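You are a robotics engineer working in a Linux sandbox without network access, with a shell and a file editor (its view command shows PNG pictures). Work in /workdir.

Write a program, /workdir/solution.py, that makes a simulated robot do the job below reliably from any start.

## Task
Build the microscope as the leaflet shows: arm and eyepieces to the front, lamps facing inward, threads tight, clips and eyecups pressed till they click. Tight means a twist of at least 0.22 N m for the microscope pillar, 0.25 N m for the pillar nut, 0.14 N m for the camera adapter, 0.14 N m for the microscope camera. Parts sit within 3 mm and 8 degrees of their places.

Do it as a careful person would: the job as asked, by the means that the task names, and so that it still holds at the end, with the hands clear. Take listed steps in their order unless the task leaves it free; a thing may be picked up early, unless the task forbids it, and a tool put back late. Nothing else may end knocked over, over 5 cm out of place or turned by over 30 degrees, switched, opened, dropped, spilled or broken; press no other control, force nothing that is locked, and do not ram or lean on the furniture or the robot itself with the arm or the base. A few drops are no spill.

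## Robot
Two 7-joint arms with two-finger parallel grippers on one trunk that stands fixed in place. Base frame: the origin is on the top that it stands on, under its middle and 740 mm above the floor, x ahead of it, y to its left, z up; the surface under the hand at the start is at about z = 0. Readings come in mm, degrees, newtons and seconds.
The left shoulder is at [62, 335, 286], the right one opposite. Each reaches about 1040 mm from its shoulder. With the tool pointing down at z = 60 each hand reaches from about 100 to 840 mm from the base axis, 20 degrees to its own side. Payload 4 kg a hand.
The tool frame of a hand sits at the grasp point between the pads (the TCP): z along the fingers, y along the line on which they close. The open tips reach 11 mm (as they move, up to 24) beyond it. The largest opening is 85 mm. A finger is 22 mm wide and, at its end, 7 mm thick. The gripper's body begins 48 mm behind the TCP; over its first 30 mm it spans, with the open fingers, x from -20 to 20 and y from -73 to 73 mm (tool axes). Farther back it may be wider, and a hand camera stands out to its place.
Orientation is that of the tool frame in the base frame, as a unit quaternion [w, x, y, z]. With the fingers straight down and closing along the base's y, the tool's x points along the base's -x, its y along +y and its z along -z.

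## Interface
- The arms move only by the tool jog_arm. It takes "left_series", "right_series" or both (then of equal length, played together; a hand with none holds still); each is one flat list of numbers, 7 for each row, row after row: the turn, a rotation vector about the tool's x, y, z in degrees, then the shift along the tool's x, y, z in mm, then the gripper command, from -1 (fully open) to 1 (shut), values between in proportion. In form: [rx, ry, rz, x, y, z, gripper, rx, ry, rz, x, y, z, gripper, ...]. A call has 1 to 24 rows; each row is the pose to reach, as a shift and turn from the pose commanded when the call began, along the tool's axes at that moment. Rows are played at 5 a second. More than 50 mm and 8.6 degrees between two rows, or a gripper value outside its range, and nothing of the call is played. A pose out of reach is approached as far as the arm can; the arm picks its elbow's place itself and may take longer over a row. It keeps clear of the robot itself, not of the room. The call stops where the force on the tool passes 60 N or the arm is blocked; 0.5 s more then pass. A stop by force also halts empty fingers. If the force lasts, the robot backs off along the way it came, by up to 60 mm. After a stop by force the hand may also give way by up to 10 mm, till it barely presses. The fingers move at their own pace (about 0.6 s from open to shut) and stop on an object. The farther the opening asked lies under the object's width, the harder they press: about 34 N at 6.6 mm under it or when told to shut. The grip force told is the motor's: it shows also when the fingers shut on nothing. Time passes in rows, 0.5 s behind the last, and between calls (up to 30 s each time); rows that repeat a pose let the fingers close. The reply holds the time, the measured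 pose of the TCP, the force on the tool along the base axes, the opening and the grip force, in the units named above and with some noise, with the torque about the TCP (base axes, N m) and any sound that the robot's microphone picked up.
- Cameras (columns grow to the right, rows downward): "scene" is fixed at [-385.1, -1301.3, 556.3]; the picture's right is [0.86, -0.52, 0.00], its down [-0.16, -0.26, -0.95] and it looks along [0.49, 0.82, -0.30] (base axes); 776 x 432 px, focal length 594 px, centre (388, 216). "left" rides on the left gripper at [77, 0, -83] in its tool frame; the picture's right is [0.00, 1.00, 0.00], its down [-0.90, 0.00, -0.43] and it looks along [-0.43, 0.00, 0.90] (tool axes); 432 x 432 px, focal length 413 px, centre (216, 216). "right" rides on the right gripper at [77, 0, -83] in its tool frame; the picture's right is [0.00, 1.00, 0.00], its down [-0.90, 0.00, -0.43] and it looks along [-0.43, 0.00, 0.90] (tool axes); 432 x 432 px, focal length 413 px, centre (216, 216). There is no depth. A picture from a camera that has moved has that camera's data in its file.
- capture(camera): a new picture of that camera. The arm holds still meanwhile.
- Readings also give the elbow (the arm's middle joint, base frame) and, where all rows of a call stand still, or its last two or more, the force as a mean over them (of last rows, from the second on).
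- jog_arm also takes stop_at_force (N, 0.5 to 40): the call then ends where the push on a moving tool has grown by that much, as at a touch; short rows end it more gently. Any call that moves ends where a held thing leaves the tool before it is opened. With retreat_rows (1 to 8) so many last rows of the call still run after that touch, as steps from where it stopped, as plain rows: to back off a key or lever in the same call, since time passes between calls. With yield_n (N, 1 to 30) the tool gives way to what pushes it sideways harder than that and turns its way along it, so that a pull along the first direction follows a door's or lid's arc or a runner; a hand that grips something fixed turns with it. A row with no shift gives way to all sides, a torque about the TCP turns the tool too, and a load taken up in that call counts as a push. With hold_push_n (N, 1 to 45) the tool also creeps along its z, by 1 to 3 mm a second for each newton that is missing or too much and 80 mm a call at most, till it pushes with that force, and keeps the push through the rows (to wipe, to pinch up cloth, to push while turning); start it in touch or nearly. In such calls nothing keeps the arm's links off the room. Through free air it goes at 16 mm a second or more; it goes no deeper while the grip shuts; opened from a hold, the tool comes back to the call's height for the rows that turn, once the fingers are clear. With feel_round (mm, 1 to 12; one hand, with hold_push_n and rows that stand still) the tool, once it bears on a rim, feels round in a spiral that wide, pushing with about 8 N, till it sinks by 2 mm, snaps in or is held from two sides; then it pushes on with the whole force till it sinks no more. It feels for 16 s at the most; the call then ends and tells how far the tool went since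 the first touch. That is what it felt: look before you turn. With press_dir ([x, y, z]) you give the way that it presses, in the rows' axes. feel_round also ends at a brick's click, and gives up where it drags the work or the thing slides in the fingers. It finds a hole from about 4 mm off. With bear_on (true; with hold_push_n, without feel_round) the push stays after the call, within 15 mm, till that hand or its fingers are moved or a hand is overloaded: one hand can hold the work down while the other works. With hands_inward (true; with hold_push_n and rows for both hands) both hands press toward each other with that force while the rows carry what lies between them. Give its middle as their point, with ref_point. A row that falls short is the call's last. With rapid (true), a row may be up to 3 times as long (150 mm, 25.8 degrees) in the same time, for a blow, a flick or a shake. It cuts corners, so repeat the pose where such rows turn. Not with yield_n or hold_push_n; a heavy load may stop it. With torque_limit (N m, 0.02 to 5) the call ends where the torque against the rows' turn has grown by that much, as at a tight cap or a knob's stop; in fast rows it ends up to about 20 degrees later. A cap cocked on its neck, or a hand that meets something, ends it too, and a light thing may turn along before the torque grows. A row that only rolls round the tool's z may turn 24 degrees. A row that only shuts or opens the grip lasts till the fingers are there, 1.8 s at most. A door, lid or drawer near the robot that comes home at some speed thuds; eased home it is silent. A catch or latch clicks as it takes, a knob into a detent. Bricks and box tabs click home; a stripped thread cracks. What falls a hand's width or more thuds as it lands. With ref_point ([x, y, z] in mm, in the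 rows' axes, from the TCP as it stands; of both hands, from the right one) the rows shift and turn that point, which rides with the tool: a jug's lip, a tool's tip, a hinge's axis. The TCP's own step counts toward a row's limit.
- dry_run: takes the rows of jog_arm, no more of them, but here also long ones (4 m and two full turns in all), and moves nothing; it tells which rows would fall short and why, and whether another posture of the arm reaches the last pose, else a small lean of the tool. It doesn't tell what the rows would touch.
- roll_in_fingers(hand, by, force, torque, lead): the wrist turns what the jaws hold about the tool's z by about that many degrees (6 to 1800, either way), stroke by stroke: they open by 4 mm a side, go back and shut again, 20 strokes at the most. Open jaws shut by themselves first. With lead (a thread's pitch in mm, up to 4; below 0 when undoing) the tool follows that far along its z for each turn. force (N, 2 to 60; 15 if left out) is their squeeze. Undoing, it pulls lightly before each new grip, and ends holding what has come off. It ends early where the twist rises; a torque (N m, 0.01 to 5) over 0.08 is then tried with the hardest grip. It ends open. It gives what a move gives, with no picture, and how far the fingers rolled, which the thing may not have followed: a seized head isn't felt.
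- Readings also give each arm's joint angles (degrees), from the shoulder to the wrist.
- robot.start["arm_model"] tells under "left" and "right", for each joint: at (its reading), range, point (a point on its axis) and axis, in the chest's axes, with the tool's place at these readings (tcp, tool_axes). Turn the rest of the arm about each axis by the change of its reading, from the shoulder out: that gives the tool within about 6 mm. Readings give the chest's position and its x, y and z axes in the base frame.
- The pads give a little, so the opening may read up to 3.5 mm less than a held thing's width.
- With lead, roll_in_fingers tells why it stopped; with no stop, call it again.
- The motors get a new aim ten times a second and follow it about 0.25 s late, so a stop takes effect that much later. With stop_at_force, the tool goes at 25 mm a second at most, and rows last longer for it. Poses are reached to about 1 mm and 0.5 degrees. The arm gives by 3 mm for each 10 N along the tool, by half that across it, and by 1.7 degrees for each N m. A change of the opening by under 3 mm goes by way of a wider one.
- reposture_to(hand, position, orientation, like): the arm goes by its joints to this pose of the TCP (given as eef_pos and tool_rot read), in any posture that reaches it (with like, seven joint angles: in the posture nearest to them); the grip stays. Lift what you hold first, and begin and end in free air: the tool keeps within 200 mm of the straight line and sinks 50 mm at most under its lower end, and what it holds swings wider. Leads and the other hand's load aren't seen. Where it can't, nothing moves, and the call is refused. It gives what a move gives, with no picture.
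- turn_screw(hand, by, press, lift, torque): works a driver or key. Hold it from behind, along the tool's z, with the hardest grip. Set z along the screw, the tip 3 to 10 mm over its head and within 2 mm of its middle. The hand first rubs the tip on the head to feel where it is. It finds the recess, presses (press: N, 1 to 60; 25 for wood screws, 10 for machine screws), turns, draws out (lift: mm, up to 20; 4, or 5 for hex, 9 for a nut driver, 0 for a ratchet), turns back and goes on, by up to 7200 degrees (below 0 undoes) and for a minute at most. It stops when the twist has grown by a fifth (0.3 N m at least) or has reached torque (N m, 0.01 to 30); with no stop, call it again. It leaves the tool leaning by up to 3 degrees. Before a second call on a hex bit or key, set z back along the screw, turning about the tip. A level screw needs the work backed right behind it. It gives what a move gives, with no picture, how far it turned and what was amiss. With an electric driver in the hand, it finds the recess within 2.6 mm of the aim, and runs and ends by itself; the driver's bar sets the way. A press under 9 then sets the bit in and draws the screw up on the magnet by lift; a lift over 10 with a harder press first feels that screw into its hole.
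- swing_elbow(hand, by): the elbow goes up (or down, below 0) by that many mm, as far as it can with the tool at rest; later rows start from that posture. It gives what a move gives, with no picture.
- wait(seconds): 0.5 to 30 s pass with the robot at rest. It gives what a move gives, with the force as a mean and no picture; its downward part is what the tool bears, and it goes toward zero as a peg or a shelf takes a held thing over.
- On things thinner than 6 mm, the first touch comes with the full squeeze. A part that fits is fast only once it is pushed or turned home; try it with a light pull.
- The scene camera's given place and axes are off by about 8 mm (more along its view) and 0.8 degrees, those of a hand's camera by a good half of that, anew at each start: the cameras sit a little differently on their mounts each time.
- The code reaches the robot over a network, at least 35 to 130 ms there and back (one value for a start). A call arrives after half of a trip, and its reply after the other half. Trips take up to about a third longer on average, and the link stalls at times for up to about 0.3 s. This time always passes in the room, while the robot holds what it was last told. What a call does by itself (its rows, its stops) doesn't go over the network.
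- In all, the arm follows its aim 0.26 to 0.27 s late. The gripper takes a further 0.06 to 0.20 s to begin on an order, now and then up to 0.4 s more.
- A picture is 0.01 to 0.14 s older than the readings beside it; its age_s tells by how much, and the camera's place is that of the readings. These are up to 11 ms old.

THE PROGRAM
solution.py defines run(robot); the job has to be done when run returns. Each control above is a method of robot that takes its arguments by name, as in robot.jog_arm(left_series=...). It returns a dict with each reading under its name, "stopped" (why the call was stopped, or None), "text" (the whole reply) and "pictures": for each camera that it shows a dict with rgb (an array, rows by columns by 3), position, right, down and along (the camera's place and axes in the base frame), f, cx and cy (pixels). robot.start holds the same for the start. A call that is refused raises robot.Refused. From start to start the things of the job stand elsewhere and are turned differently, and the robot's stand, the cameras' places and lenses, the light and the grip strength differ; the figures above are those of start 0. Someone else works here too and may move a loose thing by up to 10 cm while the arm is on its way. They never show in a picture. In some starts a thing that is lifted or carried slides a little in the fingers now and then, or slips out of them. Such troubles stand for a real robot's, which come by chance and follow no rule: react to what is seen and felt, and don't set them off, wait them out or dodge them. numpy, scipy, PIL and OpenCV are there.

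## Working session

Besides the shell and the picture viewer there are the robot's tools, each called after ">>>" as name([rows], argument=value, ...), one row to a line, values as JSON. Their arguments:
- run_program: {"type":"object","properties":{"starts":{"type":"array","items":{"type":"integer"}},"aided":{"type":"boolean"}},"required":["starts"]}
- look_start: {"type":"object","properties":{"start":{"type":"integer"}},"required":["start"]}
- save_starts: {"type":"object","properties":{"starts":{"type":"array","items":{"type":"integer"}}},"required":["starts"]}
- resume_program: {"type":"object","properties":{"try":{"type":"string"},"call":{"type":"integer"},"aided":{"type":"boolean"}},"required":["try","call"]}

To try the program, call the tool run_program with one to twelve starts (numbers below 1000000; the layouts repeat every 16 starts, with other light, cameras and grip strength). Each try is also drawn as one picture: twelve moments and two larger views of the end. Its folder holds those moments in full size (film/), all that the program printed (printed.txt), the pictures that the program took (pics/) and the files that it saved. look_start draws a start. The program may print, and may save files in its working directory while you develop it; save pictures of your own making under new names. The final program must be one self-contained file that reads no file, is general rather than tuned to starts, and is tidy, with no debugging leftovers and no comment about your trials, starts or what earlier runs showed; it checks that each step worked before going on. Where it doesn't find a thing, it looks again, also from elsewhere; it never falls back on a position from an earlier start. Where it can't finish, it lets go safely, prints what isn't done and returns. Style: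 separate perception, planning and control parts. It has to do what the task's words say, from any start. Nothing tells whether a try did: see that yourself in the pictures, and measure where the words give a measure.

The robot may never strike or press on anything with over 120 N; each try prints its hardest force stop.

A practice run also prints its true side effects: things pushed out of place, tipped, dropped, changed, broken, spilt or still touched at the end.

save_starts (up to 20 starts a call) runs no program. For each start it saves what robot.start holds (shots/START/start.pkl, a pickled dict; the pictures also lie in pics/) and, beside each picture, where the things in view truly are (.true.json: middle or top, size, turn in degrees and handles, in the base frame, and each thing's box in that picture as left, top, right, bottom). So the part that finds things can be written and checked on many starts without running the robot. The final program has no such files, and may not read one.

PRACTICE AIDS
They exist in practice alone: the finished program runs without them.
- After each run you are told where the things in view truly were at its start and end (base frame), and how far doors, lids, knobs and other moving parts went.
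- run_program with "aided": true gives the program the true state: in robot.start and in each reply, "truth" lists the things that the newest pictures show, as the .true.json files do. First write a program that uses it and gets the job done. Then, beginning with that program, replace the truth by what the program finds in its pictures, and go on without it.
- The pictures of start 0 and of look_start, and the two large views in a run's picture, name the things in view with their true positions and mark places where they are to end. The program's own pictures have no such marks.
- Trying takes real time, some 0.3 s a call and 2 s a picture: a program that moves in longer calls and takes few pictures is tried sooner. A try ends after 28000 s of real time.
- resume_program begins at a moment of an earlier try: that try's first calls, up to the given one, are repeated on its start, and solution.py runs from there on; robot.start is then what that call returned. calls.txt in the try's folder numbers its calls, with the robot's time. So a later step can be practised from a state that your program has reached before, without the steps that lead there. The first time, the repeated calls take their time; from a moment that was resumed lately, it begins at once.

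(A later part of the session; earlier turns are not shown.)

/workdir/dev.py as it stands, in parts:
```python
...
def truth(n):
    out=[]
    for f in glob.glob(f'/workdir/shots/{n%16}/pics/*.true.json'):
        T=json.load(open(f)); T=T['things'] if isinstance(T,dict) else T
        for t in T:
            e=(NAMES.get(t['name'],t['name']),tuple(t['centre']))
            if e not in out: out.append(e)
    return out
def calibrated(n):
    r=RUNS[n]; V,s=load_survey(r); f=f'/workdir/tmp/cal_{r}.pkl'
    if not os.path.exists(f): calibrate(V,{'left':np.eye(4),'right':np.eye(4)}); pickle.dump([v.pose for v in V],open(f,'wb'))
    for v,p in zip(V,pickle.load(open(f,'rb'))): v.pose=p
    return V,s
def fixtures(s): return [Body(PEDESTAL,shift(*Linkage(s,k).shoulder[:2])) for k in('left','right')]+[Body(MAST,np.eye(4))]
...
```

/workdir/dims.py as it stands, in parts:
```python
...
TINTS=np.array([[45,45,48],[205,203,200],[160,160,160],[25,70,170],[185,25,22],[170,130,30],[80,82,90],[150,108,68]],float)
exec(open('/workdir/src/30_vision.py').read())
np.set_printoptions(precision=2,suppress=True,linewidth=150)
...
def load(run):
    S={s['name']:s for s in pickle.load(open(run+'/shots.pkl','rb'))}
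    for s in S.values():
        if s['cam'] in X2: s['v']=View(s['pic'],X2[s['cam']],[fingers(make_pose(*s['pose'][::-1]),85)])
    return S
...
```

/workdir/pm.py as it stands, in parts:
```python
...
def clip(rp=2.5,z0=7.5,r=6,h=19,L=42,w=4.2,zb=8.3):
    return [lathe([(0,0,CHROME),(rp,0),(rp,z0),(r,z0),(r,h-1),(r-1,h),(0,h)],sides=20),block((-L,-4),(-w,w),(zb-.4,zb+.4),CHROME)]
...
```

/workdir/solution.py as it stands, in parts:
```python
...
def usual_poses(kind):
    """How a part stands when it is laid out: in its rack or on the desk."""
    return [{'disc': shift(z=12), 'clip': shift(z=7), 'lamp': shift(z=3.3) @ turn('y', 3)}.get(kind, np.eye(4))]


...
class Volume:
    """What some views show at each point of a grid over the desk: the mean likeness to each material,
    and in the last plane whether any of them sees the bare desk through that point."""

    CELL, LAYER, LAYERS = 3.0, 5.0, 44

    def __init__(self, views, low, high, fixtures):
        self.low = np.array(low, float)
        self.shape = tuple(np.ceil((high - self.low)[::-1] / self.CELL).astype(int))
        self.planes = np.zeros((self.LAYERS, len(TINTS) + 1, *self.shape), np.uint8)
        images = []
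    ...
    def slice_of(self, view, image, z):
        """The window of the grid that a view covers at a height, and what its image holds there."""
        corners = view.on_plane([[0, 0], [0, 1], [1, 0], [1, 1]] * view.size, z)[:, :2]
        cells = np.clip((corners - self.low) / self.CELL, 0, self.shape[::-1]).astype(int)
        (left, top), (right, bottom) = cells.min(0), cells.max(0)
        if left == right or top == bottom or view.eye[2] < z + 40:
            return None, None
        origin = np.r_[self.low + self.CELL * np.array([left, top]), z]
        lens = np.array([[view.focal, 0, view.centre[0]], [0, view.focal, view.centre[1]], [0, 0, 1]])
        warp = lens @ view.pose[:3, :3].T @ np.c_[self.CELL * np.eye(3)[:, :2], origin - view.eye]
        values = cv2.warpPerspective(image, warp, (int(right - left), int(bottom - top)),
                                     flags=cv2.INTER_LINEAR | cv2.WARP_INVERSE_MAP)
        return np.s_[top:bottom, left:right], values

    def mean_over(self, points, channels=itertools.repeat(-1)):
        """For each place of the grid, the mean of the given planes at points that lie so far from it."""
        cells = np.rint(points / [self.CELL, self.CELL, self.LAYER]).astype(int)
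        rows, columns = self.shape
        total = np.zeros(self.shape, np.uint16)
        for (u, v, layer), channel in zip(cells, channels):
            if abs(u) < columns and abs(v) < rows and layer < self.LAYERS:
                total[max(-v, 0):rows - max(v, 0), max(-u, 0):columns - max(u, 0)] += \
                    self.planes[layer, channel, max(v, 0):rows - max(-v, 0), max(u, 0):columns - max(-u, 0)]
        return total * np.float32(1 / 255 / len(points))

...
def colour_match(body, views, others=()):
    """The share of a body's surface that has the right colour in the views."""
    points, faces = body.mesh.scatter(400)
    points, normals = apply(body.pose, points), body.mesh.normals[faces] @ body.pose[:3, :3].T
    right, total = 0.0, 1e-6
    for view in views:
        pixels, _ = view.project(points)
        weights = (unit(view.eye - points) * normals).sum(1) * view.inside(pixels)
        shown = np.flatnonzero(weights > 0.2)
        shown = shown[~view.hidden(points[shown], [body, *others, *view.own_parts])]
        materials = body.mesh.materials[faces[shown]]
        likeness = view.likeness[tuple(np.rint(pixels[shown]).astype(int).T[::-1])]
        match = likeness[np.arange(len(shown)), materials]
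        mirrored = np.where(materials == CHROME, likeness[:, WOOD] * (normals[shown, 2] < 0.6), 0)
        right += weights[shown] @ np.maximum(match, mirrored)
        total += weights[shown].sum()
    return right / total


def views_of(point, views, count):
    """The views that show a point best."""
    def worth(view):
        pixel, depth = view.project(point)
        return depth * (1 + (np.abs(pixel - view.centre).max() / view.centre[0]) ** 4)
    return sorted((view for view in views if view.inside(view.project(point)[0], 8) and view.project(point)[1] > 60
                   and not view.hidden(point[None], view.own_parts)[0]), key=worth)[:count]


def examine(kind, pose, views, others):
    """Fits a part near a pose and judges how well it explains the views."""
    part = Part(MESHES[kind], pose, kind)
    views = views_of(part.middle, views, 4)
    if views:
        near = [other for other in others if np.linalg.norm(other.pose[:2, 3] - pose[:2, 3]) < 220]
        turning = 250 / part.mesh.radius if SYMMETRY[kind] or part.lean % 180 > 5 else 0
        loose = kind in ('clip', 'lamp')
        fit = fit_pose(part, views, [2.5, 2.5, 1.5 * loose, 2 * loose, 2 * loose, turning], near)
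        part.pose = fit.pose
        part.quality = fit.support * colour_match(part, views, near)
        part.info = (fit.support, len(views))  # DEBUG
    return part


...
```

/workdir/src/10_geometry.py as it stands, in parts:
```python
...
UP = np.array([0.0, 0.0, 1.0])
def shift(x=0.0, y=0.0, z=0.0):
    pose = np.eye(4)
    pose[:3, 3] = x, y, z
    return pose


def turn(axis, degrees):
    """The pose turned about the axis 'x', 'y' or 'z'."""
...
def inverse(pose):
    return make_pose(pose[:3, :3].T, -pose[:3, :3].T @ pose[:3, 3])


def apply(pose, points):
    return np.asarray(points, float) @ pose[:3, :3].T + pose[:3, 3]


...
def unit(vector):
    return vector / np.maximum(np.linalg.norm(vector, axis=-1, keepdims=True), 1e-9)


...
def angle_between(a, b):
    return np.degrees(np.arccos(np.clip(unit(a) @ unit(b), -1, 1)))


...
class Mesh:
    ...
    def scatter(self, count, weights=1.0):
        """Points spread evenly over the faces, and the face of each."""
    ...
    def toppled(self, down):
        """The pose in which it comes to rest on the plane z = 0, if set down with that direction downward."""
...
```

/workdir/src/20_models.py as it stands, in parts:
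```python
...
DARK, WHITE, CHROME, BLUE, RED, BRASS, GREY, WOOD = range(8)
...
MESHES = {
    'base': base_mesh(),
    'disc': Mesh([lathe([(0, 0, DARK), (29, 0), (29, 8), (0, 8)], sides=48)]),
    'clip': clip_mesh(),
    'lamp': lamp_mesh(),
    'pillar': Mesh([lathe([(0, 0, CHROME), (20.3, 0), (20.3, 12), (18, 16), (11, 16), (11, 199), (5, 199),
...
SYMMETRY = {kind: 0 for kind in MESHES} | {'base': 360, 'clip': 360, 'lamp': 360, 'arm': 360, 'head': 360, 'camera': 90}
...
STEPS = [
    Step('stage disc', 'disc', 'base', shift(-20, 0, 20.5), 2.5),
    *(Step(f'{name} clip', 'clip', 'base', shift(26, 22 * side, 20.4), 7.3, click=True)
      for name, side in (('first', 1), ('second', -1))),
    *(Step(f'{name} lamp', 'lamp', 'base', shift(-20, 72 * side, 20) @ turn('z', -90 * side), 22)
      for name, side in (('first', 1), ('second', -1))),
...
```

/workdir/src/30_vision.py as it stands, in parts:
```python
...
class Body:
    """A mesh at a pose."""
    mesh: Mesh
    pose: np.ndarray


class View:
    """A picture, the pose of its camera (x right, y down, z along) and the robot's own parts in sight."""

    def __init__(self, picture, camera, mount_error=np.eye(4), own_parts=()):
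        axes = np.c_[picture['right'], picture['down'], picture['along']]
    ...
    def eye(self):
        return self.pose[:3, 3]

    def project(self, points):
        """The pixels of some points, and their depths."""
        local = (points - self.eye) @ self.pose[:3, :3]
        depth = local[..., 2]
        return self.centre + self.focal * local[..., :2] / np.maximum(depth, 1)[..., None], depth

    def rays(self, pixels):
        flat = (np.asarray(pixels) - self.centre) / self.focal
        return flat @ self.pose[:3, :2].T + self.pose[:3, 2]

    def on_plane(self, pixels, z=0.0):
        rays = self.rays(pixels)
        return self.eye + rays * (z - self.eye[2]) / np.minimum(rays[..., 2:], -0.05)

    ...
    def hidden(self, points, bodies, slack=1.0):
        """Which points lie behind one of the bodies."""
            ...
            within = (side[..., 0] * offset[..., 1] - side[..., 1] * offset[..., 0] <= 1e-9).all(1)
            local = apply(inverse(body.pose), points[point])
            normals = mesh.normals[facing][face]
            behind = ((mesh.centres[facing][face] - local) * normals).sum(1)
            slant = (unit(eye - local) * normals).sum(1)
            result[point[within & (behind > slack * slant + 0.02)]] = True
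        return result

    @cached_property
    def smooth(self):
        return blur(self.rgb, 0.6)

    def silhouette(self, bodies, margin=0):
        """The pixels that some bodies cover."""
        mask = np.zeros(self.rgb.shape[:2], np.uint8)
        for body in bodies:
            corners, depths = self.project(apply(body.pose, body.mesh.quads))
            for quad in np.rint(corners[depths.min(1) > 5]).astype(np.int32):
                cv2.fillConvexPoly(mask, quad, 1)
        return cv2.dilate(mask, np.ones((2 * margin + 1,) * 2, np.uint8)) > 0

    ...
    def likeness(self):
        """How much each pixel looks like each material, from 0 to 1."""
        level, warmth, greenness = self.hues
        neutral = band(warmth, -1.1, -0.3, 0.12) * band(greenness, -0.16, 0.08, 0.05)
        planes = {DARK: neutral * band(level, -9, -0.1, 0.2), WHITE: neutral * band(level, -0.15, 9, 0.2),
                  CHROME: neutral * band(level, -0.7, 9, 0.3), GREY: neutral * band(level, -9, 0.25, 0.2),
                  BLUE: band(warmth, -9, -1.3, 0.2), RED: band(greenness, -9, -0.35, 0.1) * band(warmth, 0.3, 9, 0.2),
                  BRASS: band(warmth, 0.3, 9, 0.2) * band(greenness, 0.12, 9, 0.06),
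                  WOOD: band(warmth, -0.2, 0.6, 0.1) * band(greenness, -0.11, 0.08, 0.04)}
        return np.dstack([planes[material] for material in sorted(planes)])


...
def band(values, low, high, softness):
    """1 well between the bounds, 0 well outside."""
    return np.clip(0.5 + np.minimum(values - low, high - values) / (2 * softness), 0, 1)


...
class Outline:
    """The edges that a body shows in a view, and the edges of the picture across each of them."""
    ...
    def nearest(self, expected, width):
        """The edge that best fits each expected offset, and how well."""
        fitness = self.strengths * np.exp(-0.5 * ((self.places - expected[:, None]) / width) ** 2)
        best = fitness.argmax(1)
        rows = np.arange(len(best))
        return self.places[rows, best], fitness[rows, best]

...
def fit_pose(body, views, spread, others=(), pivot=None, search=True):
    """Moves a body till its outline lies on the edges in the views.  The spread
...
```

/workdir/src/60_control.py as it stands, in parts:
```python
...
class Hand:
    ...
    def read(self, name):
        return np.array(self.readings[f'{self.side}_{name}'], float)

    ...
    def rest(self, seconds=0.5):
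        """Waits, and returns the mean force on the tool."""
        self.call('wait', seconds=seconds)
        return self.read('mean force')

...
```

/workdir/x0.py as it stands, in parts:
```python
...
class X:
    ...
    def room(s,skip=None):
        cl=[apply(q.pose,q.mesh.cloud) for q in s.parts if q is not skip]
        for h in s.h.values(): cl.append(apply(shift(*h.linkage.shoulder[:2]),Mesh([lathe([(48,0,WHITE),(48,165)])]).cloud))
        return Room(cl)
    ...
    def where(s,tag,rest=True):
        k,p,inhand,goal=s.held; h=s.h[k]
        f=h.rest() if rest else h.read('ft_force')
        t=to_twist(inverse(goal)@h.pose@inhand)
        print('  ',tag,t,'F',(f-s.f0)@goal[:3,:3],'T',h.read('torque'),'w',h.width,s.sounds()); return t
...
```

View /workdir/tmp/a.png

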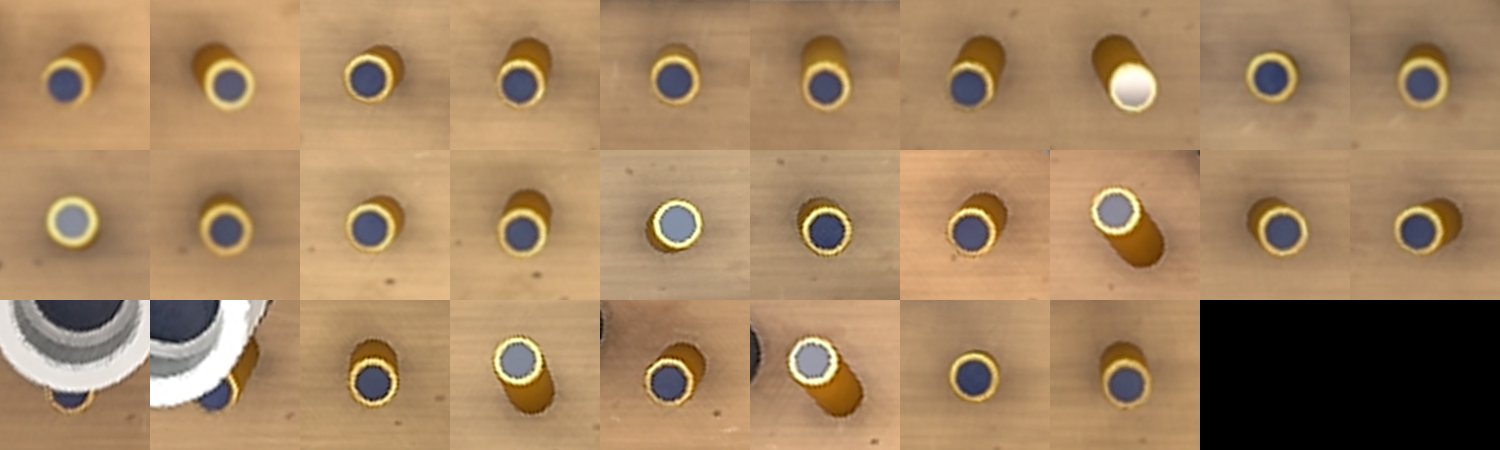

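```bash
cd /workdir && python3 - <<'E'
import re
s=open('src/30_vision.py').read()
a=s.index("    def silhouette"); b=s.index("    @cached_property\n    def hues")
s=s[:a]+'''    def render(self, bodies):
        """For each pixel, the material and the height of the surface that the bodies or the desk show there."""
        image = np.zeros((*self.rgb.shape[:2], 2), np.float32)
        image[..., 0] = WOOD
        faces = []
        for body in [*bodies, *self.own_parts]:
            mesh = body.mesh
            facing = ((apply(inverse(body.pose), self.eye) - mesh.centres) * mesh.normals).sum(1) > 0
            quads = apply(body.pose, mesh.quads[facing])
            corners, depths = self.project(quads)
            shown = (depths.min(1) > 5) & (corners.max(1) > 0).all(1) & (corners.min(1) < self.size).all(1)
            heights = quads[shown, :, 2].max(1) + (1000 if body in self.own_parts else 0)
            faces += zip(depths[shown].mean(1), np.rint(corners[shown]).astype(np.int32),
                         mesh.materials[facing][shown].tolist(), heights.tolist())
        for _, corners, material, height in sorted(faces, key=lambda face: -face[0]):
            cv2.fillConvexPoly(image, corners, (material, height))
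        return image[..., 0].astype(int), cv2.dilate(image[..., 1], np.ones((5, 5), np.uint8))

'''+s[b:]
s=s.replace("BRASS: band(warmth, 0.3, 9, 0.2) * band(greenness, 0.12, 9, 0.06),","BRASS: band(warmth, -0.15, 9, 0.15) * band(greenness, 0.08, 9, 0.04),")
open('src/30_vision.py','w').write(s)
s=open('src/34_calibration.py').read()
s=re.sub(r".*# DEBUG\n","",s)
open('src/34_calibration.py','w').write(s)
E
cat > src/36_finding.py <<'E'


@dataclass(eq=False)
class Part(Body):
    kind: str
    quality: float = 0.0

    @property
    def middle(self):
        return apply(self.pose, self.mesh.middle)

    @property
    def lean(self):
        return angle_between(self.pose[:3, 2], UP)


def usual_poses(kind):
    """How a part stands when it is laid out: in its rack or on the desk."""
    return [{'disc': shift(z=12), 'clip': shift(z=7), 'lamp': shift(z=3.3) @ turn('y', 3)}.get(kind, np.eye(4))]


@lru_cache(maxsize=None)
def resting_poses(kind):
    """The ways in which a part may lie on a flat surface."""
    mesh, poses = MESHES[kind], []
    sideways = [(1, 0, 0)] if SYMMETRY[kind] < 360 else [(0, 1, 0), (0, -1, 0), (1, 0, 0), (-1, 0, 0)]
    for down in [(0, 0, -1), *sideways, (0, 0, 1)][:3 if kind in ('clip', 'lamp') else 1 if kind == 'base' else 6]:
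        pose = mesh.toppled(np.array(down, float))
        if all(angle_between(pose[2, :3], known[2, :3]) > 20 for known in poses):
            poses.append(shift(-pose[0, 3], -pose[1, 3]) @ pose)
    return poses[:2] if kind in ('sleeve', 'collar') else poses


class Volume:
    """What some views show at each point of a grid over the desk: the mean likeness to each material,
    and in the last plane whether any of them sees through that point to the desk or to a known thing."""

    CELL, LAYER, LAYERS = 3.0, 5.0, 58

    def __init__(self, views, low, high, known):
        self.low = np.array(low, float)
        self.shape = tuple(np.ceil((high - self.low)[::-1] / self.CELL).astype(int))
        self.planes = np.zeros((self.LAYERS, WOOD + 1, *self.shape), np.uint8)
        self.seen = np.zeros((self.LAYERS, *self.shape), bool)
        images = []
        for view in views:
            materials, heights = view.render(known)
            clear = np.maximum(np.take_along_axis(view.likeness, materials[..., None], 2)[..., 0], view.likeness[..., WOOD])
            likeness = np.dstack([view.likeness[..., :WOOD], np.ones_like(clear), clear])
            images.append(((likeness * 255).astype(np.uint8), heights[..., None]))
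        for layer, planes in enumerate(self.planes):
            z = layer * self.LAYER
            total, clear = np.zeros((*self.shape, WOOD + 1), np.uint16), planes[-1]
            for view, (image, heights) in zip(views, images):
                window, values = self.slice_of(view, image * (heights < z + 4), z)
                if values is not None:
                    total[window] += values[..., :-1]
                    clear[window] = np.maximum(clear[window], values[..., -1])
            self.seen[layer] = total[..., -1] > 200
            planes[:WOOD] = (total[..., :-1] * (255 / np.maximum(total[..., -1:], 330, dtype=np.float32))).transpose(2, 0, 1)

    def slice_of(self, view, image, z):
        """The window of the grid that a view covers at a height, and what its image holds there."""
        corners = view.on_plane([[0, 0], [0, 1], [1, 0], [1, 1]] * view.size, z)[:, :2]
        cells = np.clip((corners - self.low) / self.CELL, 0, self.shape[::-1]).astype(int)
        (left, top), (right, bottom) = cells.min(0), cells.max(0)
        if left == right or top == bottom or view.eye[2] < z + 40:
            return None, None
        origin = np.r_[self.low + self.CELL * np.array([left, top]), z]
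        lens = np.array([[view.focal, 0, view.centre[0]], [0, view.focal, view.centre[1]], [0, 0, 1]])
        warp = lens @ view.pose[:3, :3].T @ np.c_[self.CELL * np.eye(3)[:, :2], origin - view.eye]
        values = cv2.warpPerspective(image, warp, (int(right - left), int(bottom - top)),
                                     flags=cv2.INTER_LINEAR | cv2.WARP_INVERSE_MAP)
        return np.s_[top:bottom, left:right], values

    def footprints(self, bodies, margin):
        """The cells under some bodies."""
        mask = np.zeros(self.shape, np.uint8)
        for body in bodies:
            u, v = np.rint((body.cloud[:, :2] - self.low) / self.CELL).astype(int).T
            inside = (u >= 0) & (v >= 0) & (u < self.shape[1]) & (v < self.shape[0])
            mask[v[inside], u[inside]] = 1
        size = 2 * int(margin / self.CELL) + 1
        return cv2.dilate(mask, cv2.getStructuringElement(cv2.MORPH_ELLIPSE, (size, size))) > 0

    def mean_over(self, points, channels=itertools.repeat(-1)):
        """For each place of the grid, the mean of the given planes at points that lie so far from it."""
        cells = np.rint(points / [self.CELL, self.CELL, self.LAYER]).astype(int)
        rows, columns = self.shape
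        total = np.zeros(self.shape, np.uint16)
        for (u, v, layer), channel in zip(cells, channels):
            if abs(u) < columns and abs(v) < rows and layer < self.LAYERS:
                total[max(-v, 0):rows - max(v, 0), max(-u, 0):columns - max(u, 0)] += \
                    self.planes[layer, channel, max(v, 0):rows - max(-v, 0), max(u, 0):columns - max(-u, 0)]
        return total * np.float32(1 / 255 / len(points))

    def candidates(self, kind, rest, count, taken):
        """The likeliest poses, off the cells that are taken, of a part that lies as in the given pose."""
        tops, materials, shell, core = probes(MESHES[kind], rest)
        period = SYMMETRY[kind] if rest[2, 2] ** 2 > 0.99 else 360
        yaws = np.linspace(0, period, int(np.radians(period) * np.abs(tops[:, :2]).max() / 6) + 1, endpoint=False)
        best, best_yaw = np.zeros(self.shape, np.float32), np.zeros(self.shape)
        for yaw in yaws:
            turned = turn('z', yaw)
            score = (self.mean_over(apply(turned, tops), materials) * self.mean_over(apply(turned, shell)) ** 2
                     * (1 - self.mean_over(apply(turned, core))))
            best_yaw[score > best] = yaw
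            best = np.maximum(best, score)
        best[taken] = 0
        found = []
        while len(found) < count and best.max() > 0.03:
            _, score, _, (u, v) = cv2.minMaxLoc(best)
            found.append((score, shift(*self.low + self.CELL * np.array([u, v])) @ turn('z', best_yaw[v, u]) @ rest))
            cv2.circle(best, (u, v), 5, 0, -1)
        return found


def probes(mesh, pose):
    """Points on the top of a solid with their materials, in the air closely round it, and just under its skin."""
    points, faces = mesh.scatter(1500)
    points, normals = apply(pose, points), mesh.normals[faces] @ pose[:3, :3].T
    order = np.argsort(-points[:, 2])
    tops = order[np.unique(np.floor(points[order, :2] / 2.5), axis=0, return_index=True)[1]]
    tops = tops[normals[tops, 2] > -0.1]
    above = cKDTree(points[tops, :2]).query_ball_point(points[tops, :2], 2.5)
    tops = thinned(tops[[points[tops[near], 2].max() < points[top, 2] + 6 for top, near in zip(tops, above)]], 70)
    shell = points + 5.5 * normals
    shell = shell[(cKDTree(points[:, :2]).query(shell[:, :2])[0] > 3.5) & (shell[:, 2] > 0)]
    matt = (mesh.materials[faces] != CHROME) & (mesh.materials[faces] != BRASS)
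    core = (points - 2 * normals)[matt] if matt.mean() > 0.4 else points[tops]
    return points[tops], mesh.materials[faces[tops]], thinned(shell, 70), thinned(core, 30)


def thinned(items, count):
    return items[np.random.default_rng(0).permutation(len(items))[:count]]


def colour_match(body, views, others=()):
    """The share of a body's surface that has the right colour in the views."""
    points, faces = body.mesh.scatter(400)
    points, normals = apply(body.pose, points), body.mesh.normals[faces] @ body.pose[:3, :3].T
    right, total = 0.0, 1e-6
    for view in views:
        pixels, _ = view.project(points)
        weights = (unit(view.eye - points) * normals).sum(1) * view.inside(pixels)
        shown = np.flatnonzero(weights > 0.2)
        shown = shown[~view.hidden(points[shown], [body, *others, *view.own_parts])]
        materials = body.mesh.materials[faces[shown]]
        likeness = view.likeness[tuple(np.rint(pixels[shown]).astype(int).T[::-1])]
        match = likeness[np.arange(len(shown)), materials]
        mirrored = np.where(materials == CHROME, likeness[:, WOOD] * (normals[shown, 2] < 0.6), 0)
        right += weights[shown] @ np.maximum(match, mirrored)
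        total += weights[shown].sum()
    return right / total


def views_of(point, views, count, others=()):
    """The views that show a point best."""
    def worth(view):
        pixel, depth = view.project(point)
        return depth * (1 + (np.abs(pixel - view.centre).max() / view.centre[0]) ** 4)
    return sorted((view for view in views if view.inside(view.project(point)[0], 8) and view.project(point)[1] > 60
                   and not view.hidden(point[None], [*view.own_parts, *others])[0]), key=worth)[:count]


def near(bodies, point, distance=200):
    return [body for body in bodies
            if np.linalg.norm(apply(body.pose, body.mesh.middle)[:2] - point[:2]) < distance + body.mesh.radius]


def examine(kind, pose, views, others):
    """Fits a part near a pose and judges how well it explains the views."""
    part = Part(MESHES[kind], pose, kind)
    others = near(others, part.middle)
    views = views_of(part.middle, views, 4, others)
    if views:
        turning = 250 / part.mesh.radius if SYMMETRY[kind] or 5 < part.lean < 175 else 0
        loose = kind in ('clip', 'lamp') or part.lean > 5
        fit = fit_pose(part, views, [2.5, 2.5, 2 * loose, 2.5 * loose, 2.5 * loose, turning], others)
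        part.pose = fit.pose
        part.quality = fit.support * np.sqrt(colour_match(part, views, others))
        part.info = (fit.support, len(views))  # DEBUG
    return part


def overlap(part, other):
    """Whether two parts claim much of the same room."""
    small, large = sorted((part.cloud, other.cloud), key=len)
    return (cKDTree(large).query(small, distance_upper_bound=5)[0] < 5).mean() > 0.3


def find_parts(views, kinds, known, low, high, levels=(1.0,)):
    """Looks between two corners of the desk for parts of the kinds listed, beside the things that are known.
    Parts that stand as usual are looked for first, then also those that lie at one of the levels."""
    found, missing = [], list(kinds)
    for least, fallen in ((0.6, False), (0.5, True), (0.42, True)):
        volume = Volume(views, low, high, known + found)
        taken = volume.footprints([part for part in known + found if isinstance(part, Part) and part.kind != 'base'], 0)
        pool = []
        for kind in dict.fromkeys(missing):
            rests = usual_poses(kind) + [shift(z=z) @ pose for z in levels if fallen for pose in resting_poses(kind)]
            count = missing.count(kind) + 2
            poses = [candidate for rest in rests for candidate in volume.candidates(kind, rest, count, taken)]
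            poses.sort(key=lambda candidate: -candidate[0])
            for score, pose in poses[:3 * count]:
                pool.append(examine(kind, pose, views, known + found)); pool[-1].score = score  # DEBUG
        for part in sorted(pool, key=lambda part: -part.quality * part.mesh.radius ** 0.1):
            if part.quality > least and part.kind in missing and not any(
                    overlap(part, other) for other in near(known + found, part.middle, 100) if isinstance(other, Part)):
                found.append(part)
                missing.remove(part.kind)
            elif part.quality > .35: REJECTED.append(part)  # DEBUG
        print('round', least, missing)  # DEBUG
        if not missing:
            break
    return found
REJECTED = []  # DEBUG
E
python3 - <<'E'
s=open('/workdir/src/30_vision.py').read()
s=s.replace('''    mesh: Mesh
    pose: np.ndarray

''','''    mesh: Mesh
    pose: np.ndarray

    @property
    def cloud(self):
        return apply(self.pose, self.mesh.cloud)

''',1)
open('/workdir/src/30_vision.py','w').write(s)
E
cat > t3.py <<'E'
exec(open('/workdir/dev.py').read())
KINDS=['base']+[s.kind for s in STEPS]
for n in map(int,sys.argv[1:]):
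    V,s=calibrated(n); T=truth(n); t=time.time(); fx=fixtures(s); REJECTED.clear()
    F=find_parts(V,KINDS,fx,(-60,-1000),np.array((740,460)))
    def tag(q):
        nr=min(T,key=lambda e:np.linalg.norm(q.middle[:2]-e[1][:2])); d=np.linalg.norm(q.middle[:2]-nr[1][:2])
        return '%s %.2f/%.2f'%(q.kind,q.score,q.quality)+(' L%d'%q.lean if q.lean>5 else '')+((('' if d<3 else ' d%d'%d) if nr[0]==q.kind else ' ON-'+nr[0]) if d<30 else ' (%d,%d)'%tuple(q.middle[:2]))
    print(n,'%.0fs'%(time.time()-t),len(F),' | '.join(tag(q) for q in F if q.quality<.65 or not tag(q)[-1].isdigit() or ' d' in tag(q) or ' L' in tag(q)))
    R=[q for q in REJECTED if not any(f.kind==q.kind and np.linalg.norm(f.middle-q.middle)<5 for f in F)]
    print('    rej',' | '.join(tag(q) for q in sorted(R,key=lambda q:-q.quality)[:4]))
    pickle.dump([(q.kind,q.pose,q.quality) for q in F],open(f'/workdir/tmp/parts_{n}.pkl','wb'))
E
export OMP_NUM_THREADS=1; (python3 t3.py 0 1 2 3 > tmp/o1 2>&1 & python3 t3.py 5 7 12 13 > tmp/o2 2>&1; wait); cat tmp/o1 tmp/o2
```

```text
round 0.6 ['lamp', 'lamp', 'pillar', 'sleeve', 'nut', 'zoom', 'relay', 'adapter', 'camera', 'eyepiece', 'eyepiece', 'eyecup', 'eyecup']
round 0.5 ['lamp', 'pillar', 'sleeve', 'zoom', 'relay', 'eyepiece']
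round 0.42 ['lamp', 'pillar', 'sleeve', 'zoom']
0 94s 16 collar 0.36/0.63 (206,-20) | nut 0.62/0.65 L179 | eyecup 0.87/0.59 (390,-372) | adapter 0.65/0.54 | camera 0.52/0.52 | lamp 0.46/0.51 L89 | eyecup 0.80/0.54 | eyepiece 0.51/0.52 (132,-259) | eyepiece 0.59/0.47 | relay 0.20/0.46
    rej camera 0.49/0.43 L179 | pillar 0.34/0.40 L94 (545,-147) | pillar 0.34/0.40 L94 (545,-147) | clip 0.63/0.37 ON-lamp
round 0.6 ['lamp', 'lamp', 'pillar', 'sleeve', 'nut', 'camera', 'eyepiece', 'eyepiece']
round 0.5 []
1 51s 20 zoom 0.26/0.68 (102,-229) | arm 0.67/0.65 | collar 0.39/0.66 (249,-43) | eyecup 0.73/0.66 (191,-557) | adapter 0.51/0.61 | disc 0.62/0.60 | eyecup 0.72/0.61 (339,-578) | relay 0.24/0.62 | pillar 0.31/0.55 | camera 0.57/0.58 | eyepiece 0.51/0.59 | nut 0.50/0.60 | eyepiece 0.57/0.57 | lamp 0.22/0.54 | lamp 0.24/0.53 | sleeve 0.30/0.51
    rej pillar 0.36/0.47 L89 (498,-310) | pillar 0.32/0.42 L90 (498,-295) | camera 0.51/0.37 L178
round 0.6 ['pillar', 'sleeve', 'nut', 'relay', 'adapter', 'eyepiece', 'eyepiece', 'eyecup']
round 0.5 []
2 42s 20 arm 0.67/0.65 | lamp 0.29/0.63 | lamp 0.26/0.61 | camera 0.55/0.60 | eyecup 0.78/0.61 (228,-305) | nut 0.60/0.80 L179 (174,237) | pillar 0.33/0.53 L94 (546,-64) | adapter 0.52/0.59 | sleeve 0.22/0.55 | eyepiece 0.54/0.58 | eyecup 0.84/0.58 (479,-171) | relay 0.23/0.58 (42,-215) | eyepiece 0.61/0.51
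    rej pillar 0.36/0.52 L90 (545,-51) | pillar 0.27/0.50 | pillar 0.27/0.50 | pillar 0.27/0.46
round 0.6 ['lamp', 'lamp', 'pillar', 'sleeve', 'nut', 'relay', 'eyepiece', 'eyepiece', 'eyecup', 'eyecup']
round 0.5 ['sleeve', 'relay']
round 0.42 ['sleeve']
3 49s 19 adapter 0.56/0.62 | camera 0.57/0.60 (309,-669) | nut 0.62/0.78 L179 | pillar 0.31/0.53 | eyepiece 0.53/0.57 | lamp 0.24/0.54 | eyecup 0.90/0.57 (435,-801) | lamp 0.26/0.53 (403,-200) | eyepiece 0.48/0.55 | eyecup 0.80/0.54 (322,-786) | relay 0.27/0.57
    rej 
round 0.6 ['clip', 'lamp', 'lamp', 'pillar', 'sleeve', 'nut', 'relay', 'adapter', 'camera', 'eyepiece', 'eyepiece', 'eyecup', 'eyecup']
round 0.5 ['lamp', 'sleeve', 'relay', 'eyepiece', 'eyecup']
round 0.42 ['lamp']
5 92s 19 zoom 0.52/0.64 | disc 0.59/0.65 | clip 0.80/0.86 L12 | nut 0.59/0.75 L179 (160,-357) | pillar 0.31/0.58 | adapter 0.55/0.58 | camera 0.52/0.56 (44,-605) | lamp 0.23/0.54 | eyecup 0.84/0.57 (408,-640) | eyepiece 0.48/0.51 | sleeve 0.29/0.50 | eyepiece 0.52/0.49 | eyecup 0.79/0.48 (294,-620) | relay 0.31/0.46
    rej clip 0.51/0.56 | clip 0.51/0.56 | camera 0.59/0.47 L179 (44,-605) | pillar 0.35/0.43 L90 (512,-358)
round 0.6 ['clip', 'lamp', 'lamp', 'pillar', 'sleeve', 'relay', 'adapter', 'camera', 'eyepiece', 'eyepiece', 'eyecup', 'eyecup']
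round 0.5 ['clip', 'lamp', 'pillar', 'sleeve', 'adapter', 'eyepiece']
round 0.42 ['clip', 'lamp', 'pillar', 'eyepiece']
7 86s 16 arm 0.60/0.63 | head 0.76/0.61 | zoom 0.67/0.61 | lamp 0.24/0.55 | eyecup 0.83/0.57 (396,-574) | relay 0.47/0.58 | camera 0.52/0.53 (194,-750) | eyepiece 0.52/0.51 | eyecup 0.83/0.51 (262,-696) | sleeve 0.17/0.47 | adapter 0.36/0.46 (35,-479)
    rej pillar 0.27/0.49 | eyepiece 0.44/0.47 | eyepiece 0.31/0.47 | clip 0.52/0.43 (331,-276)
round 0.6 ['clip', 'lamp', 'lamp', 'zoom', 'relay', 'eyepiece', 'eyepiece', 'eyecup']
round 0.5 ['lamp', 'zoom', 'relay']
round 0.42 ['zoom', 'relay']
12 52s 18 pillar 0.24/0.60 | collar 0.32/0.69 (324,264) | sleeve 0.23/0.63 | eyecup 0.85/0.62 | lamp 0.26/0.57 (400,260) | eyepiece 0.59/0.56 | eyepiece 0.55/0.56 | eyecup 0.80/0.55 | clip 0.43/0.52 (539,21) | lamp 0.49/0.45 L89 (413,300)
    rej clip 0.44/0.52 L11 (539,22) | clip 0.36/0.45 L89 (408,320) | clip 0.59/0.40 (437,296) | clip 0.59/0.40 (437,296)
round 0.6 ['clip', 'lamp', 'sleeve', 'eyepiece', 'eyecup']
round 0.5 ['clip', 'sleeve']
round 0.42 ['clip', 'sleeve']
13 47s 18 camera 0.57/0.70 (108,-754) | adapter 0.56/0.69 (459,-783) | lamp 0.26/0.61 | eyepiece 0.54/0.60 | eyecup 0.81/0.61 (397,-813) | lamp 0.45/0.55 L89 | eyepiece 0.48/0.57 | eyecup 0.78/0.58 (332,-783)
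    rej clip 0.60/0.46 ON-lamp | clip 0.60/0.46 ON-lamp | clip 0.72/0.45 L12 ON-lamp
```

```bash
cd /workdir && python3 - <<'E'
s=open('/workdir/src/36_finding.py').read()
a=s.index("def examine("); b=s.index("def overlap(")
s=s[:a]+'''def contour_match(body, views, others=()):
    """The share of a body's contour that lies on an edge of the views, and the share that has the background beside it."""
    sums = np.full(3, 1e-6)
    for view in views:
        outline = Outline(body, view, others, 3)
        if len(outline.index):
            beside = outline.pixels + 3 * outline.normals
            behind = view.eye + view.rays(beside) * (outline.depths + 2 * body.mesh.radius)[:, None]
            weights = outline.weights * outline.rim * ~view.hidden(behind, [body, *others, *view.own_parts])
            fitness = outline.nearest(np.zeros(len(weights)), 1.2)[1]
            sums += weights.sum(), weights @ fitness, weights @ view.likeness[..., WOOD][pixel_index(beside)]
    return sums[1:] / max(sums[0], 40)


def pixel_index(pixels):
    return tuple(np.rint(pixels).astype(int).T[::-1])


def examine(kind, pose, views, others):
    """Fits a part near a pose and judges how well it explains the views."""
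    part = Part(MESHES[kind], pose, kind)
    others = near(others, part.middle)
    views = views_of(part.middle, views, 4, others)
    if views:
        turning = 250 / part.mesh.radius if SYMMETRY[kind] or 5 < part.lean < 175 else 0
        loose = kind in ('clip', 'lamp') or part.lean > 5
        fit = fit_pose(part, views, [2.5, 2.5, 2 * loose, 2.5 * loose, 2.5 * loose, turning], others)
        part.pose = fit.pose
        edged, free = contour_match(part, views, others)
        colour = colour_match(part, views, others)
        part.quality = np.sqrt(fit.support * edged * colour) * free
        part.info = (fit.support, edged, free, colour, len(views))  # DEBUG
    return part


'''+s[b:]
s=s.replace("likeness = view.likeness[tuple(np.rint(pixels[shown]).astype(int).T[::-1])]","likeness = view.likeness[pixel_index(pixels[shown])]")
open('/workdir/src/36_finding.py','w').write(s)
E
cat > tmp/t.py <<'E'
exec(open('/workdir/dev.py').read())
out=[]
for n in map(int,sys.argv[1:]):
    V,s=calibrated(n); T=truth(n); fx=fixtures(s)
    vol=Volume(V,(-60,-1000),np.array((740,460)),fx); taken=np.zeros(vol.shape,bool)
    for k in MESHES:
        rests=usual_poses(k)+([shift(z=1)@p for p in resting_poses(k)] if k in('clip','lamp') else [])
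        for i,r in enumerate(rests):
            for j,(sc,p) in enumerate(vol.candidates(k,r,5,taken)):
                q=examine(k,p,V,fx)
                if q.quality>0: out.append((n,k,i,j,sc,q.pose,q.middle,q.info))
pickle.dump(out,open(f'tmp/pool_{sys.argv[1]}.pkl','wb'))
E
export OMP_NUM_THREADS=1; time (python3 tmp/t.py 0 1 2 3 4 5 6 7 & python3 tmp/t.py 8 9 10 11 12 13 14 15; wait)
```

```text
real	4m7.223s
user	8m0.082s
sys	0m9.655s
```

```bash
cd /workdir && cat > tmp/u.py <<'E'
exec(open('/workdir/dev.py').read())
P=pickle.load(open('tmp/pool_0.pkl','rb'))+pickle.load(open('tmp/pool_8.pkl','rb'))
def Q(i): return np.sqrt(i[0]*i[1]*i[3])*i[2]
for k in MESHES:
    cnt=2 if k in('clip','lamp','eyepiece','eyecup') else 1
    good=[];bad=[]
    for n in range(16):
        c=sorted([p for p in P if p[0]==n and p[1]==k],key=lambda p:-Q(p[7])); ch=[]
        for p in c:
            if all(np.linalg.norm(p[6][:2]-q[6][:2])>20 for q in ch): ch.append(p)
        T=truth(n)
        for p in ch[:cnt+1]:
            nr=min(T,key=lambda e:np.linalg.norm(p[6][:2]-e[1][:2])); d=np.linalg.norm(p[6][:2]-nr[1][:2])
            tag=('' if nr[0]==k and d<4 else '%s%d'%(nr[0],d) if d<35 else '(%d,%d)'%tuple(p[6][:2]))
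            (good if ch.index(p)<cnt else bad).append((Q(p[7]),n,p[2],p[3],np.round(p[7],2).tolist(),tag))
    good.sort(); bad.sort(reverse=True)
    f=lambda g:'%.2f n%d r%d#%d %s %s'%g
    print(k,'median %.2f'%np.median([g[0] for g in good]),'maxrank',max(g[3] for g in good)); print('   low ',' | '.join(map(f,good[:4 if k not in('clip','lamp') else 9]))); print('   next',' | '.join(map(f,bad[:2])))
E
python3 tmp/u.py
```

```text
base median 0.73 maxrank 0
   low  0.65 n0 r0#0 [0.7, 0.72, 0.93, 0.97, 4.0]  | 0.70 n10 r0#0 [0.75, 0.8, 0.93, 0.96, 4.0]  | 0.71 n5 r0#0 [0.71, 0.75, 0.98, 0.98, 4.0]  | 0.71 n3 r0#0 [0.72, 0.76, 0.98, 0.96, 4.0] 
   next 0.33 n8 r0#3 [0.52, 0.43, 0.79, 0.79, 4.0] (239,-560) | 0.31 n9 r0#4 [0.51, 0.4, 0.8, 0.76, 4.0] (191,-171)
disc median 0.72 maxrank 0
   low  0.55 n4 r0#0 [0.73, 0.74, 0.98, 0.57, 4.0]  | 0.59 n14 r0#0 [0.76, 0.8, 0.93, 0.67, 3.0]  | 0.62 n1 r0#0 [0.75, 0.79, 1.0, 0.64, 3.0]  | 0.66 n5 r0#0 [0.78, 0.81, 1.0, 0.69, 4.0] 
   next 0.17 n2 r0#3 [0.25, 0.28, 1.0, 0.41, 4.0] (179,227) | 0.16 n9 r0#1 [0.34, 0.39, 0.68, 0.4, 4.0] (437,-546)
clip median 0.79 maxrank 4
   low  0.10 n8 r0#2 [0.34, 0.38, 0.3, 0.79, 3.0] zoom32 | 0.45 n13 r2#2 [0.6, 0.66, 0.74, 0.95, 4.0] (224,28) | 0.49 n12 r3#0 [0.65, 0.67, 0.8, 0.88, 4.0] (241,84) | 0.56 n7 r3#4 [0.64, 0.68, 0.97, 0.77, 4.0]  | 0.65 n14 r3#2 [0.72, 0.74, 0.97, 0.85, 4.0]  | 0.73 n1 r0#1 [0.75, 0.77, 0.98, 0.95, 4.0]  | 0.73 n7 r0#0 [0.75, 0.77, 0.99, 0.95, 4.0]  | 0.75 n5 r0#0 [0.79, 0.82, 0.94, 0.96, 4.0]  | 0.75 n4 r0#0 [0.85, 0.87, 0.88, 0.98, 4.0] 
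   next 0.43 n1 r3#4 [0.57, 0.62, 0.77, 0.91, 4.0] (211,282) | 0.43 n9 r2#0 [0.58, 0.65, 0.72, 0.96, 4.0] (224,330)
lamp median 0.52 maxrank 4
   low  0.08 n5 r0#0 [0.27, 0.33, 0.33, 0.66, 4.0] (272,284) | 0.10 n7 r0#1 [0.19, 0.22, 0.72, 0.44, 4.0] eyepiece15 | 0.12 n8 r1#3 [0.23, 0.25, 0.68, 0.5, 4.0] eyepiece32 | 0.14 n15 r0#1 [0.21, 0.28, 0.72, 0.63, 4.0] eyepiece7 | 0.16 n11 r0#1 [0.22, 0.31, 0.76, 0.67, 4.0] eyepiece7 | 0.25 n0 r2#4 [0.44, 0.47, 0.78, 0.51, 4.0] lamp28 | 0.30 n9 r3#0 [0.59, 0.63, 0.6, 0.67, 4.0]  | 0.32 n10 r3#0 [0.55, 0.59, 0.65, 0.77, 4.0]  | 0.37 n0 r3#0 [0.59, 0.66, 0.69, 0.74, 4.0] 
   next 0.28 n12 r2#0 [0.42, 0.45, 0.86, 0.57, 3.0] (431,321) | 0.25 n13 r2#4 [0.51, 0.54, 0.67, 0.53, 4.0] lamp26
pillar median 0.39 maxrank 4
   low  0.16 n4 r0#3 [0.2, 0.23, 0.88, 0.71, 4.0] (463,-701) | 0.21 n14 r0#1 [0.27, 0.27, 0.84, 0.82, 3.0] (269,-452) | 0.22 n10 r0#3 [0.28, 0.34, 0.79, 0.82, 3.0] (361,-685) | 0.24 n0 r0#4 [0.24, 0.31, 1.0, 0.78, 1.0] nut0
   next 0.26 n1 r0#1 [0.32, 0.39, 0.82, 0.86, 4.0] nut1 | 0.26 n6 r0#4 [0.28, 0.38, 0.9, 0.75, 3.0] nut0
sleeve median 0.41 maxrank 4
   low  0.01 n4 r0#2 [0.03, 0.03, 0.54, 0.36, 2.0] (0,-135) | 0.01 n15 r0#0 [0.05, 0.06, 0.4, 0.33, 2.0] (3,-136) | 0.01 n11 r0#3 [0.05, 0.02, 0.64, 0.37, 2.0] (-2,-228) | 0.01 n0 r0#0 [0.07, 0.09, 0.29, 0.41, 2.0] (0,-108)
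   next 0.08 n8 r0#3 [0.16, 0.22, 0.57, 0.52, 2.0] (61,10) | 0.03 n14 r0#0 [0.12, 0.15, 0.36, 0.36, 3.0] disc28
arm median 0.61 maxrank 4
   low  0.54 n6 r0#1 [0.67, 0.66, 0.89, 0.84, 4.0]  | 0.55 n7 r0#0 [0.7, 0.68, 0.88, 0.81, 4.0]  | 0.59 n10 r0#0 [0.71, 0.73, 0.9, 0.84, 4.0]  | 0.59 n4 r0#0 [0.72, 0.71, 0.91, 0.84, 4.0] 
   next 0.09 n13 r0#2 [0.18, 0.15, 0.73, 0.49, 4.0] head32 | 0.08 n10 r0#4 [0.19, 0.17, 0.65, 0.48, 4.0] head31
collar median 0.44 maxrank 0
   low  0.32 n10 r0#0 [0.83, 0.85, 0.44, 0.76, 3.0]  | 0.39 n5 r0#0 [0.77, 0.77, 0.56, 0.81, 3.0]  | 0.40 n4 r0#0 [0.78, 0.78, 0.59, 0.75, 4.0]  | 0.40 n9 r0#0 [0.83, 0.85, 0.57, 0.71, 4.0] 
   next 0.07 n13 r0#1 [0.19, 0.22, 0.68, 0.24, 2.0] (404,449) | 0.07 n8 r0#1 [0.18, 0.21, 0.68, 0.26, 2.0] (353,397)
nut median 0.70 maxrank 0
   low  0.55 n1 r0#0 [0.68, 0.77, 0.86, 0.77, 4.0]  | 0.60 n8 r0#0 [0.57, 0.85, 1.0, 0.76, 3.0]  | 0.62 n0 r0#0 [0.61, 0.78, 1.0, 0.82, 3.0]  | 0.64 n15 r0#0 [0.6, 0.87, 1.0, 0.78, 4.0] (125,212)
   next 0.32 n10 r0#4 [0.33, 0.5, 0.99, 0.64, 4.0] (305,-668) | 0.31 n1 r0#4 [0.32, 0.49, 0.99, 0.64, 4.0] (190,-554)
zoom median 0.64 maxrank 4
   low  0.08 n15 r0#3 [0.16, 0.16, 0.71, 0.5, 3.0] zoom9 | 0.59 n7 r0#0 [0.69, 0.68, 0.99, 0.77, 3.0]  | 0.60 n6 r0#0 [0.71, 0.73, 0.95, 0.77, 3.0] (143,-42) | 0.61 n11 r0#0 [0.77, 0.75, 0.9, 0.8, 2.0] 
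   next 0.07 n10 r0#1 [0.21, 0.21, 0.42, 0.64, 4.0] head32 | 0.07 n4 r0#1 [0.19, 0.22, 0.41, 0.65, 4.0] head31
head median 0.73 maxrank 0
   low  0.56 n7 r0#0 [0.64, 0.78, 0.83, 0.92, 4.0]  | 0.66 n0 r0#0 [0.71, 0.81, 0.92, 0.91, 4.0]  | 0.68 n10 r0#0 [0.75, 0.86, 0.88, 0.91, 4.0]  | 0.68 n4 r0#0 [0.73, 0.83, 0.92, 0.91, 4.0] 
   next 0.10 n12 r0#2 [0.16, 0.18, 0.85, 0.45, 2.0] zoom30 | 0.10 n8 r0#2 [0.18, 0.22, 0.66, 0.53, 4.0] (378,-416)
relay median 0.57 maxrank 3
   low  0.21 n12 r0#2 [0.4, 0.44, 0.75, 0.43, 2.0] (387,312) | 0.38 n5 r0#2 [0.64, 0.55, 0.89, 0.51, 4.0]  | 0.46 n0 r0#2 [0.63, 0.63, 1.0, 0.53, 4.0]  | 0.51 n4 r0#3 [0.67, 0.64, 1.0, 0.61, 4.0] 
   next 0.12 n9 r0#4 [0.3, 0.41, 0.58, 0.37, 4.0] lamp18 | 0.12 n14 r0#0 [0.3, 0.4, 0.67, 0.26, 4.0] eyepiece1
adapter median 0.61 maxrank 1
   low  0.48 n7 r0#1 [0.53, 0.63, 0.97, 0.74, 2.0] (35,-479) | 0.49 n0 r0#0 [0.6, 0.69, 0.84, 0.8, 4.0]  | 0.55 n6 r0#0 [0.65, 0.69, 0.91, 0.81, 4.0]  | 0.58 n5 r0#0 [0.63, 0.74, 0.92, 0.85, 4.0] 
   next 0.40 n11 r0#1 [0.36, 0.62, 0.98, 0.74, 2.0] nut1 | 0.35 n12 r0#1 [0.32, 0.55, 0.99, 0.69, 2.0] nut0
camera median 0.61 maxrank 0
   low  0.53 n0 r0#0 [0.66, 0.7, 1.0, 0.62, 4.0]  | 0.55 n7 r0#0 [0.67, 0.72, 1.0, 0.63, 4.0] (194,-750) | 0.55 n1 r0#0 [0.72, 0.7, 0.96, 0.66, 4.0]  | 0.57 n4 r0#0 [0.7, 0.69, 1.0, 0.69, 4.0] (457,-626)
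   next 0.21 n13 r0#1 [0.27, 0.39, 0.95, 0.48, 4.0] disc3 | 0.21 n10 r0#1 [0.25, 0.37, 0.95, 0.51, 4.0] disc3
eyepiece median 0.62 maxrank 3
   low  0.50 n7 r0#2 [0.6, 0.74, 0.96, 0.63, 4.0]  | 0.56 n0 r0#0 [0.56, 0.78, 0.99, 0.72, 4.0]  | 0.57 n5 r0#0 [0.59, 0.79, 1.0, 0.7, 4.0]  | 0.57 n5 r0#1 [0.64, 0.8, 1.0, 0.64, 4.0] 
   next 0.21 n11 r0#0 [0.27, 0.4, 0.65, 0.94, 2.0] nut6 | 0.21 n14 r0#3 [0.24, 0.37, 0.78, 0.79, 4.0] (120,-247)
eyecup median 0.55 maxrank 1
   low  0.44 n4 r0#0 [0.51, 0.55, 0.84, 0.95, 4.0] (462,-699) | 0.46 n5 r0#1 [0.5, 0.53, 0.92, 0.93, 4.0] (294,-620) | 0.47 n11 r0#0 [0.51, 0.56, 0.91, 0.95, 4.0] (320,-264) | 0.48 n13 r0#1 [0.58, 0.62, 0.85, 0.91, 4.0] (332,-783)
   next 0.22 n2 r0#2 [0.36, 0.39, 0.63, 0.85, 4.0] (175,236) | 0.21 n15 r0#2 [0.35, 0.38, 0.63, 0.83, 4.0] (126,211)
```

```bash
cd /workdir && cat > tmp/t.py <<'E'
exec(open('/workdir/dev.py').read())
ims=[]
for n in map(int,sys.argv[1:]):
    V,s=calibrated(n); T=truth(n); fx=fixtures(s)
    vol=Volume(V,(-60,-1000),np.array((740,460)),fx)
    for k,c in T:
        if k in('sleeve','pillar','zoom','relay','collar'):
            tops,m,sh,co=probes(MESHES[k],np.eye(4)); u,v=np.rint((np.array(c[:2])-vol.low)/3).astype(int)
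            print(n,k,c,'%.2f %.2f %.2f'%(vol.mean_over(tops,m)[v,u],vol.mean_over(sh)[v,u],vol.mean_over(co)[v,u]))
    ims.append(np.hstack([cv2.cvtColor(vol.planes[l,-1].T[::-1,::-1].copy(),cv2.COLOR_GRAY2BGR) for l in (1,8,20)]))
cv2.imwrite('tmp/a.png',np.vstack(ims))
E
python3 tmp/t.py 0 4 15
```

```text
0 sleeve (636.0, 32.0, 52.0) 0.38 0.59 0.31
0 zoom (63.0, -160.0, 50.0) 0.77 0.45 0.07
0 relay (169.0, -416.0, 13.0) 0.37 1.00 0.46
0 pillar (471.0, -252.0, 106.0) 0.71 1.00 0.70
4 sleeve (584.0, -128.0, 52.0) 0.46 0.77 0.43
4 collar (541.0, -23.0, 10.0) 0.83 0.61 0.02
4 zoom (107.0, -725.0, 50.0) 0.83 0.85 0.10
4 relay (100.0, -432.0, 13.0) 0.34 1.00 0.43
4 pillar (473.0, -500.0, 106.0) 0.72 1.00 0.79
15 sleeve (521.0, 150.0, 52.0) 0.39 0.66 0.42
15 collar (567.0, 277.0, 10.0) 0.80 0.56 0.00
15 zoom (94.0, -164.0, 50.0) 0.75 0.47 0.06
15 relay (274.0, -292.0, 13.0) 0.40 1.00 0.40
15 pillar (177.0, -67.0, 106.0) 0.69 1.00 0.60
```

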